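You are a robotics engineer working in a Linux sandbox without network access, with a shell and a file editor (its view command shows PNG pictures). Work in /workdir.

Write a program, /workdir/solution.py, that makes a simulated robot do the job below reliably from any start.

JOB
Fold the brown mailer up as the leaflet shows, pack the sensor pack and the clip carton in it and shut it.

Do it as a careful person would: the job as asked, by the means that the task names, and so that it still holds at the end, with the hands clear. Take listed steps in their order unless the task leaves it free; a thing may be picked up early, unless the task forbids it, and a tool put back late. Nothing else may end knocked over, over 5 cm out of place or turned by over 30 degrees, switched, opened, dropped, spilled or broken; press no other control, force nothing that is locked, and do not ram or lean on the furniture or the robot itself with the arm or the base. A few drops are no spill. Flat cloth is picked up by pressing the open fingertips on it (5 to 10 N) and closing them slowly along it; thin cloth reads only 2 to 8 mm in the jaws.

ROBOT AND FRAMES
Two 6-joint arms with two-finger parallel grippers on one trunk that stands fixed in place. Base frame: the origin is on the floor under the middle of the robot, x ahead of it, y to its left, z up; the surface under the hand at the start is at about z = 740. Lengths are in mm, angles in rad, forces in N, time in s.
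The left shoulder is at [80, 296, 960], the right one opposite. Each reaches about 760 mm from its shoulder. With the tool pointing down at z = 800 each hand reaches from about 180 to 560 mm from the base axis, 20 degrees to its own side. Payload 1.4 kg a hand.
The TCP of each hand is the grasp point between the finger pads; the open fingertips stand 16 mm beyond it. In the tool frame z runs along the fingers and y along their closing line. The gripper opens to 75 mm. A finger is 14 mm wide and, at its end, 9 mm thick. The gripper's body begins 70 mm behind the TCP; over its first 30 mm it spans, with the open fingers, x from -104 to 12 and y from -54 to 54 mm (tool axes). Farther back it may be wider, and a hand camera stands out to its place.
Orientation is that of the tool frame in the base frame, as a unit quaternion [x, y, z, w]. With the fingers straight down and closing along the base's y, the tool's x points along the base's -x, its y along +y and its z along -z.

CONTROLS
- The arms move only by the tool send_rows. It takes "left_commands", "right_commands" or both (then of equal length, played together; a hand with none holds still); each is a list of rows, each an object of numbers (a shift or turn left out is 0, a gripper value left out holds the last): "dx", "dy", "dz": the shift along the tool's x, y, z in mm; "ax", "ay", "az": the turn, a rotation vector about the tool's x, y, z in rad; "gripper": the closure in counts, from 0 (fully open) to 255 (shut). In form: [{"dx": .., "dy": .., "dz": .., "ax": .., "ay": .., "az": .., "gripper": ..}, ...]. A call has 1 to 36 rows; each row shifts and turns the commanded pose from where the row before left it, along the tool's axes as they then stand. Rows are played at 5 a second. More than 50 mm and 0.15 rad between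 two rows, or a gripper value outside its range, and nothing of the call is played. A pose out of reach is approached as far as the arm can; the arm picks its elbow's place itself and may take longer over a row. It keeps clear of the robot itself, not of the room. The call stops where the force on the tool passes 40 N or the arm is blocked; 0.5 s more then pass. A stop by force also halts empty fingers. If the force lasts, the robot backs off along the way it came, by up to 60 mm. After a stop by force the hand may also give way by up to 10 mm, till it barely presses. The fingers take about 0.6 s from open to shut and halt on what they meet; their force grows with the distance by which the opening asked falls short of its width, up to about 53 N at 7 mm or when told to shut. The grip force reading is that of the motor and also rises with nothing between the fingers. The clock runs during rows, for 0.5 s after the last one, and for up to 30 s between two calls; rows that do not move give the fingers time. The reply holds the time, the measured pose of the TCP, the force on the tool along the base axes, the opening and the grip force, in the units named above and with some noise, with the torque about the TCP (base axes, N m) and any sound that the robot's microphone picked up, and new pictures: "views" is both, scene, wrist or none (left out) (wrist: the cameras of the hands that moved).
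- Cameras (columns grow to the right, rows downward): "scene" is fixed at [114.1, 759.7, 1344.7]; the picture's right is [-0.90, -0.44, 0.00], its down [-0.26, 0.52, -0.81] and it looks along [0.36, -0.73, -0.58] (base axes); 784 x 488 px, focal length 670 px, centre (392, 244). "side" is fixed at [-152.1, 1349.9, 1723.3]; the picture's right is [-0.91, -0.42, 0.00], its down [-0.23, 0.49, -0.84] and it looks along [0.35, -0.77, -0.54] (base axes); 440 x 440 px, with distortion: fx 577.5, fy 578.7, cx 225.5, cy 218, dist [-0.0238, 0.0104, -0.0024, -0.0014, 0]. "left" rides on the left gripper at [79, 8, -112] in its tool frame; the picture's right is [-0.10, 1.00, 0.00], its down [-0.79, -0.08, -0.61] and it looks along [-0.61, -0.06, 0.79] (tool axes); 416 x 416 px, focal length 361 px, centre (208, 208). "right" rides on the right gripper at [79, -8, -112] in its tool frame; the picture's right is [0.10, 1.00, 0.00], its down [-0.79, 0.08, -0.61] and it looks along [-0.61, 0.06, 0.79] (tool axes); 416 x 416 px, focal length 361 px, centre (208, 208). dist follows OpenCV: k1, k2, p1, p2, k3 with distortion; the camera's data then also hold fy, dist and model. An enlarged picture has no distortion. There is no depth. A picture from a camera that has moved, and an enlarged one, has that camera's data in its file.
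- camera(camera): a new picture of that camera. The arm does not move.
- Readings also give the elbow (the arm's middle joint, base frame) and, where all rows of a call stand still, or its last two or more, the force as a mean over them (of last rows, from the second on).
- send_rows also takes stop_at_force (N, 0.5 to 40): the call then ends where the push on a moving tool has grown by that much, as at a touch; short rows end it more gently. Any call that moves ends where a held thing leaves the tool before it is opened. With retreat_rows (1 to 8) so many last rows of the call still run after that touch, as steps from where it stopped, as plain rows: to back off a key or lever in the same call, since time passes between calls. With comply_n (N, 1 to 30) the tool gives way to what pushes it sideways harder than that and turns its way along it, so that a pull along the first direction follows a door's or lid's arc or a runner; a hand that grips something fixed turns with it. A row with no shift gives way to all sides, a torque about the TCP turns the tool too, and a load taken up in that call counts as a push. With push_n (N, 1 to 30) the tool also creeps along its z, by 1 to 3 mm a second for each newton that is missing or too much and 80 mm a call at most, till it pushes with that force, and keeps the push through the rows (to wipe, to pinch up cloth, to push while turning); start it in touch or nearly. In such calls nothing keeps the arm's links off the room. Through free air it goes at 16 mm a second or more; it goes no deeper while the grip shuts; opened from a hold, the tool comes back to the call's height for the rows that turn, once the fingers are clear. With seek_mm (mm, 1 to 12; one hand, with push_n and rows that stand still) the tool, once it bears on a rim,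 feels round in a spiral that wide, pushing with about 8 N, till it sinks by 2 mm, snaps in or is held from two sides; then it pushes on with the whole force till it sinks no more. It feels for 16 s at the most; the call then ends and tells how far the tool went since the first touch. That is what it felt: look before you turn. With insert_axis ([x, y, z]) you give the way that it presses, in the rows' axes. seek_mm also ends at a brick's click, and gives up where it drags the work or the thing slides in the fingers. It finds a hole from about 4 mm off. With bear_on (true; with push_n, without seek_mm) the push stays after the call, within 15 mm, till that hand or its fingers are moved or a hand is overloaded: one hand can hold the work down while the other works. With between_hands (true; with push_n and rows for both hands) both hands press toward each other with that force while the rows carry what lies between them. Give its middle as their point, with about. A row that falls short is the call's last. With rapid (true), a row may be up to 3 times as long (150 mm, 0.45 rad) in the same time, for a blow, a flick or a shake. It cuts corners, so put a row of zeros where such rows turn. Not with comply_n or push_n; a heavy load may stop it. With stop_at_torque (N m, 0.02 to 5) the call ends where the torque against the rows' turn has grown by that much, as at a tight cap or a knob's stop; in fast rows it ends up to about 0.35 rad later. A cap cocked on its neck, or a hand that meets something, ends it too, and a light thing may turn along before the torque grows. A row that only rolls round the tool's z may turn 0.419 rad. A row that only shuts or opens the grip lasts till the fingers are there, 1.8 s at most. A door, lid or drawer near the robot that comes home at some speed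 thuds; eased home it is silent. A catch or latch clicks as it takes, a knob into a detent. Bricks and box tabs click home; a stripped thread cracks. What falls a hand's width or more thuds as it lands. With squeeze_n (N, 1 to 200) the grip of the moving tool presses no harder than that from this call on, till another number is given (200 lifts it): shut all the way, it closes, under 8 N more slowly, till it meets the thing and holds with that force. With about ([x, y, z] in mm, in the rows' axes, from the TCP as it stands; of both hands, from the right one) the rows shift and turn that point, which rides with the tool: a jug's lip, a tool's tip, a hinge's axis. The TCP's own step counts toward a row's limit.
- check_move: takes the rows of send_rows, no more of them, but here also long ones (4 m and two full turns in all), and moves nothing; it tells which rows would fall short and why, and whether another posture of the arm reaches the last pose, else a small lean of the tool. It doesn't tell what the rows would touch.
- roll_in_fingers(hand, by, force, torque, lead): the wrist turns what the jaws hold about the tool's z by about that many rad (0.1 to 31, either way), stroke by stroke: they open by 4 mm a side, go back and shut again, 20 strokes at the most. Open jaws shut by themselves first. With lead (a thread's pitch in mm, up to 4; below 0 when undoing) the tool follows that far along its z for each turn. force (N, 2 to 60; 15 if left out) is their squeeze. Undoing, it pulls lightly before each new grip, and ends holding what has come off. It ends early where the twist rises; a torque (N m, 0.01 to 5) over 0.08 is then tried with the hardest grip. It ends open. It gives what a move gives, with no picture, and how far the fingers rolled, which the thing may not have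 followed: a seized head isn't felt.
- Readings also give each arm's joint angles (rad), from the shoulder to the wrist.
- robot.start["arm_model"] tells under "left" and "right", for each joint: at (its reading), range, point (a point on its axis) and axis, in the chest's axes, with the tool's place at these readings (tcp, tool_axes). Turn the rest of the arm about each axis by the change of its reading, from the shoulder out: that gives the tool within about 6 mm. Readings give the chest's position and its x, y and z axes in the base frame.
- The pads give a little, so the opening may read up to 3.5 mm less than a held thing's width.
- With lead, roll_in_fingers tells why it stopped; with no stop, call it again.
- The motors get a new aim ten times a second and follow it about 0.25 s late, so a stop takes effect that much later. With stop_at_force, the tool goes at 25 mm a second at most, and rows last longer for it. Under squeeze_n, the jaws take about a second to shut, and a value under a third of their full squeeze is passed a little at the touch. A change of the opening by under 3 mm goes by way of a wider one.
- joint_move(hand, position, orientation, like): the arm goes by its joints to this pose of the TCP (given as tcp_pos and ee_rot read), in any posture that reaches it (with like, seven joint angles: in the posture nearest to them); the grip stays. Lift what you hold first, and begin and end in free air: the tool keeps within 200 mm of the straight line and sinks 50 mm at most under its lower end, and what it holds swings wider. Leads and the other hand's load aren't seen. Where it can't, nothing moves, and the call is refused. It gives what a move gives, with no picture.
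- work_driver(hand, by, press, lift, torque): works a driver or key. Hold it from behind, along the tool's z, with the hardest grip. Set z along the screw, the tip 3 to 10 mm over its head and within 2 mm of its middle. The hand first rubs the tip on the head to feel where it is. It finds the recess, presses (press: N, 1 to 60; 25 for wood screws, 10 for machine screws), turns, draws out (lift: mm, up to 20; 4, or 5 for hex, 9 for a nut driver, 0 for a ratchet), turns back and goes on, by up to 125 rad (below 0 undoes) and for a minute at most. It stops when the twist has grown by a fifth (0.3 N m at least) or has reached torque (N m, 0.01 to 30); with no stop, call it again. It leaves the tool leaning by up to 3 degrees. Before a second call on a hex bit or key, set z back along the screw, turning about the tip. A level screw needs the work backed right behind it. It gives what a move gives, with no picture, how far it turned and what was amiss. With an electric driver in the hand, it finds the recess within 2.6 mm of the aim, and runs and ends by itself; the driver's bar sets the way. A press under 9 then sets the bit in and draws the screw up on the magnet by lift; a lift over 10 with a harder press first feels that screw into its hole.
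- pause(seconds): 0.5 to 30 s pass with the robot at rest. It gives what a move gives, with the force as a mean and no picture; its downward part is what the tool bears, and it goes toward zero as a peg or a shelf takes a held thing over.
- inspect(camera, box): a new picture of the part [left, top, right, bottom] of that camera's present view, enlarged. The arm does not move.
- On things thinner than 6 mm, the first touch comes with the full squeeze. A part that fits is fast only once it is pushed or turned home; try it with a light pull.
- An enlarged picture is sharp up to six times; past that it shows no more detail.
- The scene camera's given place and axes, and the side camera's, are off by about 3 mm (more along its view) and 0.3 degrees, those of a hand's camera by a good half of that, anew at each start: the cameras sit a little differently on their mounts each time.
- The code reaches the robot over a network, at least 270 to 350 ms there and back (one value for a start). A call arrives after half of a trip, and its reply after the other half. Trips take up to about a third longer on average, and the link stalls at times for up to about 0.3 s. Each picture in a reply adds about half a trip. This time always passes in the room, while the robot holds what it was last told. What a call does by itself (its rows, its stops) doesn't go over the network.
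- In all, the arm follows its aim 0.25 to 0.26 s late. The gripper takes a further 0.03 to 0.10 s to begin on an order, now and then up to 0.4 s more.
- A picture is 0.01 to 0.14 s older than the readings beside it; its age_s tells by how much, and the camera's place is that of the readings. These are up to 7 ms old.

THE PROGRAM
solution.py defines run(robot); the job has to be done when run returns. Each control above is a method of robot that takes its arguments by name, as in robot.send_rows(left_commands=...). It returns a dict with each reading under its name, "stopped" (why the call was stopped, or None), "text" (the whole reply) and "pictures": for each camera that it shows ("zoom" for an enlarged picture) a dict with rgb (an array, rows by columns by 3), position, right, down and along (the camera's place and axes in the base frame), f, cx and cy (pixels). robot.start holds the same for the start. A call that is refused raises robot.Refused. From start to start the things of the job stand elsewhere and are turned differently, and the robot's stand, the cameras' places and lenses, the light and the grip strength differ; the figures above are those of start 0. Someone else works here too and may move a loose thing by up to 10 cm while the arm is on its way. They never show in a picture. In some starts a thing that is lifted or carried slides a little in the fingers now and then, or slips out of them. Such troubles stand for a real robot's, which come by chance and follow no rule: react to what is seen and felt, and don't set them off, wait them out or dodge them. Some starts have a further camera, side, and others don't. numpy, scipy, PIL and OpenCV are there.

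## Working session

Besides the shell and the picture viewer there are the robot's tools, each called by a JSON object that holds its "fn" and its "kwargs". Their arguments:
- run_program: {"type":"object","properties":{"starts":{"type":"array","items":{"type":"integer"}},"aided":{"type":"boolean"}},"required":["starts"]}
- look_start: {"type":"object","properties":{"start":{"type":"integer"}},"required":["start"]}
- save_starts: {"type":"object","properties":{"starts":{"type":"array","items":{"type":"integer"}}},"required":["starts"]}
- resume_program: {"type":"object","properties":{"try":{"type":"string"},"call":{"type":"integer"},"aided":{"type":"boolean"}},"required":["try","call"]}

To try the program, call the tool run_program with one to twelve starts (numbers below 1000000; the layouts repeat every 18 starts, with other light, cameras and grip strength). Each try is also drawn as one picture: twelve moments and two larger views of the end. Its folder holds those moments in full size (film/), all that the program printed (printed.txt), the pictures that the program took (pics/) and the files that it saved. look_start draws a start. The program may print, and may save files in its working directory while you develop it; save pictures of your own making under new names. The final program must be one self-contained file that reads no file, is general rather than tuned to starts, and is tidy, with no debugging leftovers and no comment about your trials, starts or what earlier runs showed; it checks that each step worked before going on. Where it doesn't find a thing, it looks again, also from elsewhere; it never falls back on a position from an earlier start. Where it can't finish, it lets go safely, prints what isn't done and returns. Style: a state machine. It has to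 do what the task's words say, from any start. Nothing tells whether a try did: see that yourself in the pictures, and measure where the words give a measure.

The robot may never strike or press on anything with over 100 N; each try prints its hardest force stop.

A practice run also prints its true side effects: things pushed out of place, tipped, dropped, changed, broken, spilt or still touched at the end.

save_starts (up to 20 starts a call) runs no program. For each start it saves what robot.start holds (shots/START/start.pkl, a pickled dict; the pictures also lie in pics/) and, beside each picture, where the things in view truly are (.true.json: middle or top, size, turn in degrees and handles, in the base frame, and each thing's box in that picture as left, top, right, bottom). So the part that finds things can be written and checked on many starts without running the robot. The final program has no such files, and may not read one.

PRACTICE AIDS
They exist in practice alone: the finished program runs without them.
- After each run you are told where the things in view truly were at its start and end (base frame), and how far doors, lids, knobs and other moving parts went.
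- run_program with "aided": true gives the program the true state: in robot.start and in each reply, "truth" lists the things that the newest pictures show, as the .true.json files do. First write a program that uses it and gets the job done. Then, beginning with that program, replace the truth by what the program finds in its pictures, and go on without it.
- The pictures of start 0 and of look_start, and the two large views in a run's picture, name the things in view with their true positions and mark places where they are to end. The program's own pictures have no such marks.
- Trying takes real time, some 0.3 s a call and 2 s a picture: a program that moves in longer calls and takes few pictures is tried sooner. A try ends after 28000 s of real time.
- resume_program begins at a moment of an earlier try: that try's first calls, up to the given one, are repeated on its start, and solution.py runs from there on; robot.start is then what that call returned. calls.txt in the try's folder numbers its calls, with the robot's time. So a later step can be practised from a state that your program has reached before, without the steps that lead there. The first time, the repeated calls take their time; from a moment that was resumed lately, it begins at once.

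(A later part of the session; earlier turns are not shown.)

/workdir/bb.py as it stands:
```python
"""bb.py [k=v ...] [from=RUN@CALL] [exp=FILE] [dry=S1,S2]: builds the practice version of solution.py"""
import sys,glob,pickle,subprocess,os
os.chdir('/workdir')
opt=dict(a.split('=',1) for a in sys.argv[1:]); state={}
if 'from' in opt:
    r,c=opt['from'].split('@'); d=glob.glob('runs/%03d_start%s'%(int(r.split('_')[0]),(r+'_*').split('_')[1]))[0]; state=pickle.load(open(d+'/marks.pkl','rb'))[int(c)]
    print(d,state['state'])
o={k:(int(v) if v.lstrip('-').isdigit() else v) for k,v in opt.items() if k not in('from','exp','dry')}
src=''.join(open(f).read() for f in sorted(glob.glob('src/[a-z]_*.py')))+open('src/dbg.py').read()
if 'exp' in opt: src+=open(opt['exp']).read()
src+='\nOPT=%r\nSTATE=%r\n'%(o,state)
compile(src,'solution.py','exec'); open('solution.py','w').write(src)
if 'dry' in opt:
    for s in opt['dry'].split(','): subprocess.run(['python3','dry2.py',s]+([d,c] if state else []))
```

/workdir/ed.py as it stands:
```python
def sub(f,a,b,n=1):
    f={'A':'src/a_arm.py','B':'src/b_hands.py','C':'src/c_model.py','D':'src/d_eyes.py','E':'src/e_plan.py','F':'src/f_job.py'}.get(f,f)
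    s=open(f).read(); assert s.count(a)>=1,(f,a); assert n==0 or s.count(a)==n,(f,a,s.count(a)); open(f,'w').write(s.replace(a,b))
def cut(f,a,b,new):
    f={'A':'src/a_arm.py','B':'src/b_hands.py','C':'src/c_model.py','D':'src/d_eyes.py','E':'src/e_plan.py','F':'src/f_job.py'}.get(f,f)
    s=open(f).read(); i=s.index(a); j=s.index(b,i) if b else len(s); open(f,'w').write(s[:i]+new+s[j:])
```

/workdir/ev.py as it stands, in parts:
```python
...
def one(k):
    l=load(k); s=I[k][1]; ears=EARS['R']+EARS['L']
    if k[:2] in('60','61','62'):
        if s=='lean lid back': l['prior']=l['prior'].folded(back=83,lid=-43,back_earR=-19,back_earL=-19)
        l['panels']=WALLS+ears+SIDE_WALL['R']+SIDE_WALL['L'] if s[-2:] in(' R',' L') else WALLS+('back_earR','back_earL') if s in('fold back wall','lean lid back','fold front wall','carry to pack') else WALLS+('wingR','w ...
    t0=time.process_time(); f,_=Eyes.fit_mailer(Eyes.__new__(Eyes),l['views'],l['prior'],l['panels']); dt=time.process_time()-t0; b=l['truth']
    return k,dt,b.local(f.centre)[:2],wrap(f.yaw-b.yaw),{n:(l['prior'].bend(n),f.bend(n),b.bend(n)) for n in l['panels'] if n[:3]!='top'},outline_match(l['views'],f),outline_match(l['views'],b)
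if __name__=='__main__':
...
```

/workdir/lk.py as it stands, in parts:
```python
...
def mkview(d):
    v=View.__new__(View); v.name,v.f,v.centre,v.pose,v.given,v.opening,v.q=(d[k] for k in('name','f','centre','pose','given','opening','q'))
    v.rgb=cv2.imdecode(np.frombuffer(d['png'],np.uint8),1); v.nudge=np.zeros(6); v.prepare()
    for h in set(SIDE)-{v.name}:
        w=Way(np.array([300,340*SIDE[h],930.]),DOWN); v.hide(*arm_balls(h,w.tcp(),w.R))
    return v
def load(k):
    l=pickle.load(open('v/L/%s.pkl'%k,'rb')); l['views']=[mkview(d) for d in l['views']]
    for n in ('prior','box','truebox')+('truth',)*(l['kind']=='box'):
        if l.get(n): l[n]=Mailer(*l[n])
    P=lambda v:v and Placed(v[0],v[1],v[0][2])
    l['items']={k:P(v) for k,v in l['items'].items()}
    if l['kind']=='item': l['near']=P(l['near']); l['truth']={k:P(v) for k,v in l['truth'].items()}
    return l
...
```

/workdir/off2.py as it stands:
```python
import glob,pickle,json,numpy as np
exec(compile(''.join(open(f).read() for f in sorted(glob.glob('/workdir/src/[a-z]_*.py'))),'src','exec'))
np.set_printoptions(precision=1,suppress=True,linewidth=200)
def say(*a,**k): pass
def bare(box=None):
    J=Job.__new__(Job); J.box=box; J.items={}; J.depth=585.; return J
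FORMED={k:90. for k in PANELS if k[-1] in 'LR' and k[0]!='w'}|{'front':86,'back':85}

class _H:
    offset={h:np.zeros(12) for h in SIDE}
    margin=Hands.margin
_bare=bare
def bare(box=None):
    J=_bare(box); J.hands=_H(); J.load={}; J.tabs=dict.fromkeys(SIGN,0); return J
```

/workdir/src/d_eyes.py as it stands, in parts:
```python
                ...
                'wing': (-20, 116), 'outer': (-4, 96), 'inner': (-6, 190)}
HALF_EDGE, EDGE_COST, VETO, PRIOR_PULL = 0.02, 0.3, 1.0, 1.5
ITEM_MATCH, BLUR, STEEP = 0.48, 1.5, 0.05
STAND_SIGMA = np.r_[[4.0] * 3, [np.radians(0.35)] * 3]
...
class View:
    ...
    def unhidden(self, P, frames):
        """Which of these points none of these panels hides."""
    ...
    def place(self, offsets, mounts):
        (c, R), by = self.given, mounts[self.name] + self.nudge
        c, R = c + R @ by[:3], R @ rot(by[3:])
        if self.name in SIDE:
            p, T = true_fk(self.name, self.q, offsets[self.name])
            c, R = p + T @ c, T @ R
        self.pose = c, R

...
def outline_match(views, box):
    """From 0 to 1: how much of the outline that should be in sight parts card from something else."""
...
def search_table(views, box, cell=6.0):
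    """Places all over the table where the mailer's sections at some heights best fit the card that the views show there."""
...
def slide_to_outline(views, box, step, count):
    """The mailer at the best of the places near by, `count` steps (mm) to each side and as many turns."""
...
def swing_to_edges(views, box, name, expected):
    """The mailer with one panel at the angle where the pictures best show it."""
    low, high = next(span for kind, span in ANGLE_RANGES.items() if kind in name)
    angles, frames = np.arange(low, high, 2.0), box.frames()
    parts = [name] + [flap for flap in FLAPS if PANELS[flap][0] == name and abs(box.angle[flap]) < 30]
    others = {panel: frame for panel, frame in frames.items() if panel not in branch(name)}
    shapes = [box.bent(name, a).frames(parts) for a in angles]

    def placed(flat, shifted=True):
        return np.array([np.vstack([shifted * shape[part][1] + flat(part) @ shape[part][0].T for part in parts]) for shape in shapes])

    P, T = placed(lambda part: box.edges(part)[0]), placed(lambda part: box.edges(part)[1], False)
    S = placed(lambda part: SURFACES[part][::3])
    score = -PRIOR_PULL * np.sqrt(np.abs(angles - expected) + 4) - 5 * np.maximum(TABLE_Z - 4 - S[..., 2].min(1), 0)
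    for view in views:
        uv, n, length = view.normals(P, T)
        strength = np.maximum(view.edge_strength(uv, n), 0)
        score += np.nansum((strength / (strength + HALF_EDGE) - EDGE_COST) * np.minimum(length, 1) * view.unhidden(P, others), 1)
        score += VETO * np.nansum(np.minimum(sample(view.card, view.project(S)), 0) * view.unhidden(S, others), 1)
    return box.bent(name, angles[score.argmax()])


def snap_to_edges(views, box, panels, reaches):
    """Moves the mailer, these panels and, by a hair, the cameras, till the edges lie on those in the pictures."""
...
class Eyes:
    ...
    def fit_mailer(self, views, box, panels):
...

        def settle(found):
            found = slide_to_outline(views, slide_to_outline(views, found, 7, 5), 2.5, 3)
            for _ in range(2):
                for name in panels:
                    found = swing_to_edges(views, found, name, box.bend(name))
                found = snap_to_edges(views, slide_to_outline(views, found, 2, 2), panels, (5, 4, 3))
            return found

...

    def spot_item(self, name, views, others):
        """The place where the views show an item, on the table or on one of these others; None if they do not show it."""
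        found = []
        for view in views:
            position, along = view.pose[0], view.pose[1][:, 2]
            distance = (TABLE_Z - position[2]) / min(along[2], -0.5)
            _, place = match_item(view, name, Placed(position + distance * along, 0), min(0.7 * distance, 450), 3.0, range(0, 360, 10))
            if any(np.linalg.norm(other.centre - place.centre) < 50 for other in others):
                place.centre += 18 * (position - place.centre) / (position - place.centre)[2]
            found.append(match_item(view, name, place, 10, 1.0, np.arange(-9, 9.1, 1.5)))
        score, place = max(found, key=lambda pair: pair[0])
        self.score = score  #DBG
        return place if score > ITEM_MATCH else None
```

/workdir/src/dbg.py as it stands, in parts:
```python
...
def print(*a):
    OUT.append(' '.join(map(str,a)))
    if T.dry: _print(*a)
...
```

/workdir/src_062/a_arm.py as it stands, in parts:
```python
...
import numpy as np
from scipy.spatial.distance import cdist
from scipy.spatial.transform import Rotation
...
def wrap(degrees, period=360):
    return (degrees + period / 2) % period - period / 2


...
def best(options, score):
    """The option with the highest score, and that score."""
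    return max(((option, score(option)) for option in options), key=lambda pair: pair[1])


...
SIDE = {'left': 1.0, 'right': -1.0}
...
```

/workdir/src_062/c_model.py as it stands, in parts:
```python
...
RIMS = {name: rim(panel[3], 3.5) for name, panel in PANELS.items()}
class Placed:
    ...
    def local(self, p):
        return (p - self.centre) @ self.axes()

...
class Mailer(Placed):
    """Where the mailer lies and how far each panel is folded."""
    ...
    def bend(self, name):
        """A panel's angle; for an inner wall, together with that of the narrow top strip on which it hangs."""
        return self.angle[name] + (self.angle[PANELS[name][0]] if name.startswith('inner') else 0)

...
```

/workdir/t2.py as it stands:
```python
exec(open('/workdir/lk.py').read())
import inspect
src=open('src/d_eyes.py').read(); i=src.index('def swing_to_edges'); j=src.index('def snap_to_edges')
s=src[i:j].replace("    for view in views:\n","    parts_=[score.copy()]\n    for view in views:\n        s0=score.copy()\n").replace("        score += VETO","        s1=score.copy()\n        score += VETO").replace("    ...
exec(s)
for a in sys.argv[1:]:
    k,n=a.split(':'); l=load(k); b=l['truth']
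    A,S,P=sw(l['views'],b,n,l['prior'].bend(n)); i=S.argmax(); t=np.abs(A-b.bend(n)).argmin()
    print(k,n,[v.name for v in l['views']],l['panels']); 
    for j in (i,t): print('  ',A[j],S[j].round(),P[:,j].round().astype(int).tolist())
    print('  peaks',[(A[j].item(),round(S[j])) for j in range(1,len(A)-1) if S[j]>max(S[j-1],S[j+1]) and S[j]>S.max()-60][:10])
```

```bash
cd /workdir && export OMP_NUM_THREADS=1 OPENBLAS_NUM_THREADS=1 && python3 - <<'E'
from ed import *
sub('A',"from scipy.spatial.distance import cdist","from scipy.spatial import KDTree\nfrom scipy.spatial.distance import cdist")
sub('D',"""    score = -PRIOR_PULL""","""    taken = KDTree(np.vstack([t + RIMS[panel][0] @ R.T for panel, (R, t) in others.items()]))
    own = taken.query(P, distance_upper_bound=OWN)[0] > OWN
    score = -PRIOR_PULL""")
sub('D',"np.minimum(length, 1) * view.unhidden(P, others), 1)","np.minimum(length, 1) * own * view.unhidden(P, others), 1)")
sub('D',"ITEM_MATCH, BLUR","OWN = 5.0\nITEM_MATCH, BLUR")
E
time python3 ev.py 'roll side|tuck in|press lid|lower lid|ears|pack [cs]' TOL=7.5 N=90 | grep -v 'q0\.[0-9]*/-\?0\.[01]' | cut -c1-200; python3 t2.py 62_7@810:lid 62_6@565:innerR 61_3@554:innerR
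```

```text
154 looks 1.6s bad 42 q [0.16, 0.25, 0.86] pos [ 1.1 43.2] f 0.6/3.4 b 0.1/1.4 lid 0.5/10.8 tuck -1.6/3.3 be 0.2/10.6 fe 0.2/15.5 o 0.6/1.7 i -0.8/24.9 w -0.2/3.6
61_16@626 roll side R: [-0. -1.] -0.4 q0.55/0.74 f 83>99/87 feR 86>76/88
61_3@554 roll side R: [ 1. -0.] 0.2 q0.75/0.73 iR 180>155/179
61_4@554 roll side R: [ 0. -1.] 0.2 q0.89/0.88 iR 180>155/179
61_4@616 roll side L: [-0. -1.] 0.1 q0.90/0.89 iR 179>155/179
61_4@763 lower lid: [-0. -0.] 0.6 q0.90/0.89 wR 88>111/88
61_4@805 press lid: [ 0. -1.] 0.5 q0.89/0.89 tuck 84>110/81
61_8@518 roll side R: [-2. -1.] -0.3 q0.72/0.70 beR 90>88/80
62_12@541 roll side R: [-1. -1.] 0.3 q0.86/0.83 beR 88>98/90 feR 100>97/90 iR 180>156/180
62_12@605 roll side L: [-0. -1.] -0.3 q0.87/0.86 beL 94>97/90 iR 180>156/180 iL 180>163/180
62_14@530 roll side R: [-0. -1.] -0.0 q0.90/0.89 feR 97>97/90 iR 180>154/180
62_14@594 roll side L: [-1. -1.] -0.1 q0.90/0.88 beR 90>101/90 beL 95>97/90 feL 99>107/90 iR 180>154/180 iL 180>165/180
62_17@485 roll side R: [-0. -1.] 0.5 q0.86/0.85 beR 95>112/90 iR 180>155/180
62_17@549 roll side L: [-1. -1.] -0.2 q0.87/0.86 iR 180>149/180 iL 180>168/180
62_17@585 pack sensor pack: [-1. -1.] 0.4 q0.75/0.79 b 91>74/83 lid -40>-31/-45
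62_18@500 roll side R: [-1. -1.] 0.3 q0.89/0.84 beR 94>101/90 iR 180>154/180
62_18@564 roll side L: [-0. -0.] 0.1 q0.88/0.88 beR 90>100/90 iR 180>155/180 iL 180>165/180
62_21@560 roll side R: [0. 0.] 0.1 q0.86/0.85 iR 180>140/180
62_21@624 roll side L: [ 0. -1.] -0.5 q0.86/0.86 iR 180>148/180 iL 180>167/180
62_31@485 roll side R: [ 0. -1.] -0.1 q0.88/0.84 beR 94>107/90 feR 99>104/90 iR 180>154/180
62_31@549 roll side L: [ 0. -1.] -0.1 q0.88/0.87 beR 90>110/90 iR 180>148/180 iL 180>168/180
62_6@501 roll side R: [-0.  1.] 0.3 q0.86/0.84 feR 99>97/90 iR 180>157/180
62_6@565 roll side L: [1. 1.] 0.8 q0.86/0.83 iR 180>157/180
62_6@597 pack sensor pack: [-205.  -93.] -170.4 q0.35/0.58 f 88>108/88 lid -43>-12/-44
62_7@485 roll side R: [-0. -1.] 0.3 q0.86/0.85 beR 95>110/90 feR 93>107/90 iR 180>154/180
62_7@549 roll side L: [ 0. -1.] 0.1 q0.88/0.89 beR 90>112/90 feR 90>106/90 iR 180>154/180 iL 180>168/180
62_9@476 roll side R: [-1.  0.] 0.1 q0.88/0.87 iR 180>152/180
62_9@540 roll side L: [-1. -0.] -0.3 q0.88/0.86 beL 93>102/90 feL 100>106/90 iL 180>101/180
62_9@576 pack sensor pack: [ 438. -507.] -83.9 q0.23/0.46 f 88>92/83
62_7@810 lid ['left', 'left', 'right', 'right', 'scene', 'side'] ('lid', 'tuck')
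   74.0 74.0 [-3, 15, -7, 18, -2, 14, -4, 14, -2, 33, -8, 11, -4]
   74.0 74.0 [-3, 15, -7, 18, -2, 14, -4, 14, -2, 33, -8, 11, -4]
  peaks [(66.0, 17), (74.0, 74)]
62_6@565 innerR ['left', 'left', 'right', 'right', 'scene', 'side'] ('outerL', 'topL', 'innerL', 'front', 'back', 'lid')
   158.0 23.0 [-8, 20, 0, 8, 0, 0, 0, 7, 0, 0, -4, 0, 0]
   180.0 3.0 [-3, 5, 0, 1, 0, 0, 0, 1, 0, 0, -1, 0, 0]
  peaks [(60.0, -37), (82.0, -23), (100.0, -18), (112.0, -13), (122.0, -9), (128.0, -7), (140.0, 7), (158.0, 23), (176.0, 15)]
61_3@554 innerR ['left', 'left', 'right', 'right', 'scene', 'side'] ('outerR', 'topR', 'innerR', 'front', 'back', 'lid')
   178.0 24.0 [-4, 12, 0, 6, 0, 0, 0, 10, 0, 3, 0, 0, -3]
   180.0 18.0 [-3, 8, 0, 5, 0, 0, 0, 9, 0, 2, 0, 0, -3]
  peaks [(58.0, -33), (82.0, -23), (94.0, -28), (106.0, -8), (114.0, -7), (124.0, -2), (130.0, -1), (140.0, 14), (148.0, 14), (156.0, 21)]
real	2m17.868s
user	4m22.605s
sys	0m1.139s
```

```bash
cd /workdir && export OMP_NUM_THREADS=1 OPENBLAS_NUM_THREADS=1 && python3 - <<'E'
from ed import *
sub('D',"own = taken.query(P, distance_upper_bound=OWN)[0] > OWN","own = np.where(taken.query(P, distance_upper_bound=5)[0] > 5, 1, SHARED)")
sub('D',"OWN = 5.0\n","SHARED = 0.5\n")
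sub('ev.py',"for n in l['panels'] if n[:3]!='top'}","for n in l['panels'] if n[:3]!='top' and not ('ear' in n and b.bend('inner'+n[-1])>170)}")
E
for o in "SHARED=0.6 PRIOR_PULL=2.5" "SHARED=1 PRIOR_PULL=3"; do python3 ev.py 'roll side|tuck in|press lid|lower lid' TOL=7.5 N=90 $o | grep -v 'q0\.[0-9]*/-\?0\.[01]' | cut -c1-200; done
```

```text
60 looks 1.8s bad 22 q [0.15, 0.17, 0.88] pos [  1.1 468.1] f 0.5/11.5 b 0.1/2.0 lid 0.1/11.9 tuck -1.6/3.6 be 0.6/7.6 fe 0.4/65.5 o 0.1/3.8 i -1.5/24.4 w -0.3/2.4
61_16@626 roll side R: [-0. -1.] -0.4 q0.55/0.74 f 83>99/87
61_3@554 roll side R: [ 1. -0.] 0.1 q0.75/0.73 iR 180>155/179
61_8@518 roll side R: [-2. -1.] -0.3 q0.71/0.70 beR 90>89/80
62_12@541 roll side R: [-1. -1.] 0.3 q0.86/0.83 iR 180>156/180
62_12@605 roll side L: [-0. -1.] -0.3 q0.87/0.86 iR 180>156/180
62_14@594 roll side L: [-1. -1.] -0.0 q0.90/0.88 iL 180>166/180
62_17@485 roll side R: [-0. -1.] 0.5 q0.86/0.85 iR 180>155/180
62_17@549 roll side L: [-1. -1.] -0.2 q0.87/0.86 iR 180>154/180
62_18@500 roll side R: [-1. -1.] 0.3 q0.89/0.84 iR 180>154/180
62_6@501 roll side R: [-0.  1.] 0.3 q0.86/0.84 iR 180>157/180
62_6@565 roll side L: [1. 1.] 0.8 q0.86/0.83 iR 180>157/180
62_7@485 roll side R: [-0. -1.] 0.3 q0.87/0.85 iR 180>148/180
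62_7@549 roll side L: [ 0. -1.] 0.0 q0.89/0.89 iR 180>141/180
60 looks 1.9s bad 12 q [0.15, 0.17, 0.88] pos [  1.1 476.3] f 0.5/11.4 b 0.1/2.0 lid 0.1/23.4 tuck -1.6/3.7 be 0.5/5.2 fe 0.4/54.9 o 0.1/2.4 i -0.5/7.1 w -0.2/2.4
61_16@626 roll side R: [-0. -1.] -0.4 q0.55/0.74 f 83>99/87 feR 86>79/88
61_8@518 roll side R: [-2. -1.] -0.3 q0.71/0.70 beR 90>89/80
62_7@810 tuck in: [ 0. -1.] -0.5 q0.86/0.92 lid 73>97/73 tuck 94>77/94
```

```bash
cd /workdir && export OMP_NUM_THREADS=1 OPENBLAS_NUM_THREADS=1 && python3 - <<'E'
from ed import *
sub('A',"from scipy.spatial import KDTree\n","")
cut('D',"    taken = KDTree","    score = -PRIOR_PULL","")
sub('D'," * own * "," * ")
sub('D',"SHARED = 0.5\n","")
sub('D',"0.02, 0.3, 1.0, 1.5","0.02, 0.3, 1.0, 2.5")
cut('D',"        def settle(found):","    def spot_item",'''        def settle(found, swung):
            found = slide_to_outline(views, slide_to_outline(views, found, 7, 5), 2.5, 3)
            for _ in range(2):
                for name in swung:
                    found = swing_to_edges(views, found, name, box.bend(name))
                found = snap_to_edges(views, slide_to_outline(views, found, 2, 2), panels, (5, 4, 3))
            return found

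        fits = [(settle(box, panels), 0), (settle(box, ()), 0.03)]
        if max(outline_match(views, found) for found, _ in fits) < 0.65:
            fits += [(settle(place, panels), 0.05 + abs(wrap(place.yaw - box.yaw)) / 1500) for place in search_table(views, box)]
        (found, _), _ = best(fits, lambda fit: outline_match(views, fit[0]) - fit[1])
        return found, outline_match(views, found)

''')
E
time python3 ev.py '.' TOL=7.5 N=90 | grep -v 'q0\.[0-9]*/-\?0\.[01]' | cut -c1-200
```

```text
472 looks 1.2s bad 23 q [0.1, 0.61, 0.86] pos [0.8 1.6] f 0.4/1.1 b 0.1/0.7 lid 0.5/1.2 tuck -1.3/2.8 be 0.0/0.8 fe 0.2/1.2 o 0.7/1.3 i -0.7/3.6 w 0.3/1.6
61_16@626 roll side R: [-0. -1.] -0.4 q0.66/0.74 beR 80>79/100
61_8@518 roll side R: [-2. -1.] -0.3 q0.71/0.70 beR 90>89/80
62_6@565 roll side L: [1. 1.] 0.8 q0.86/0.83 iR 180>157/180
62_6@597 pack sensor pack: [-205.  -93.] -170.4 q0.35/0.58 f 88>108/88 lid -43>-12/-44
62_9@576 pack sensor pack: [ 438. -507.] -84.3 q0.23/0.46 f 88>92/83 b 91>91/83
real	5m11.286s
user	10m11.745s
sys	0m4.767s
```

```bash
cd /workdir && export OMP_NUM_THREADS=1 OPENBLAS_NUM_THREADS=1 && cat > t6.py <<'E'
exec(open('/workdir/lk.py').read())
for f in sorted(glob.glob('runs/06[12]_*')):
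    l=[l for l in pickle.load(open(sorted(glob.glob(f+'/looks*.pkl'))[0],'rb')) if l['kind']=='cal']
    if not l: continue
    l=l[0]; n=4+sum(d['name'] not in SIDE for d in l['views']); views=[mkview(d) for d in l['views'][:n]]
    for v in views: v.place({h:np.zeros(12) for h in SIDE},{k:np.zeros(6) for k in l['mounts']})
    t0=time.process_time(); c=search_table(views,Mailer((0,0),0)); b=Mailer(*l['fit'])
    print(f[5:],n,[(b.local(x.centre)[:2].round().astype(int).tolist(),round(wrap(x.yaw-b.yaw))) for x in c],'%.1fs'%(time.process_time()-t0))
E
python3 t6.py
```

```text
061_start0 6 [([-2, 9], 0), ([60, 73], 112), ([-35, 93], -128)] 0.2s
061_start1 6 [([-10, 4], -2), ([-48, 89], -126), ([29, 73], 110)] 0.2s
061_start10 6 [([5, 1], 1), ([43, 94], 129), ([-48, 68], -99)] 0.2s
061_start11 6 [([6, -3], 2), ([36, 44], 126), ([-53, 44], -110)] 0.2s
061_start13 6 [([1, 7], 1), ([34, 80], 117), ([-34, 75], -111)] 0.2s
061_start15 6 [([-6, 4], -2), ([33, 109], 130), ([-54, 84], -122)] 0.2s
061_start16 6 [([-1, -3], 3), ([26, 65], 131), ([-60, 62], -113)] 0.2s
061_start2 6 [([-1, 5], 2), ([31, 111], 138), ([-51, 88], -118)] 0.2s
061_start3 6 [([-15, 0], -1), ([-78, 69], -117), ([3, 70], 123)] 0.2s
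061_start4 6 [([9, 4], 1), ([-36, 114], -139), ([45, 82], 109)] 0.2s
061_start5 6 [([-2, 3], 2), ([46, 81], 122), ([-49, 84], -126)] 0.2s
061_start8 6 [([6, 16], 2), ([52, 102], 130), ([-23, 63], -126)] 0.2s
062_start12 6 [([14, -11], 0), ([47, 48], 108), ([-34, 44], -108)] 0.2s
062_start14 6 [([7, -2], 2), ([53, 82], 126), ([-42, 69], -118)] 0.2s
062_start17 6 [([-3, 4], 1), ([41, 76], 113), ([-50, 89], -127)] 0.2s
062_start18 6 [([0, -1], 0), ([61, 63], 112), ([-31, 89], -128)] 0.2s
062_start21 6 [([-14, -3], -1), ([-68, 50], -113), ([25, 51], 127)] 0.2s
062_start28 6 [([-3, -5], 1), ([39, 85], 129), ([-38, 47], -111)] 0.2s
062_start31 6 [([1, 5], 1), ([39, 76], 117), ([-34, 79], -119)] 0.2s
062_start6 6 [([3, -5], 0), ([40, 59], 108), ([-47, 103], -140)] 0.2s
062_start7 6 [([-2, 2], 1), ([47, 66], 113), ([-31, 75], -119)] 0.2s
062_start9 6 [([-3, 5], -2), ([49, 88], 126), ([-33, 75], -118)] 0.2s
```

```bash
cd /workdir && python3 bb.py tmax=3200 tries=4 dry=3 | tail -3 && cp -r src src_063
```

```text
@710 PRESS LID
END #729 t=0 cpu=21 real=8188..8208 | 380,-37,-27 
margins 
```

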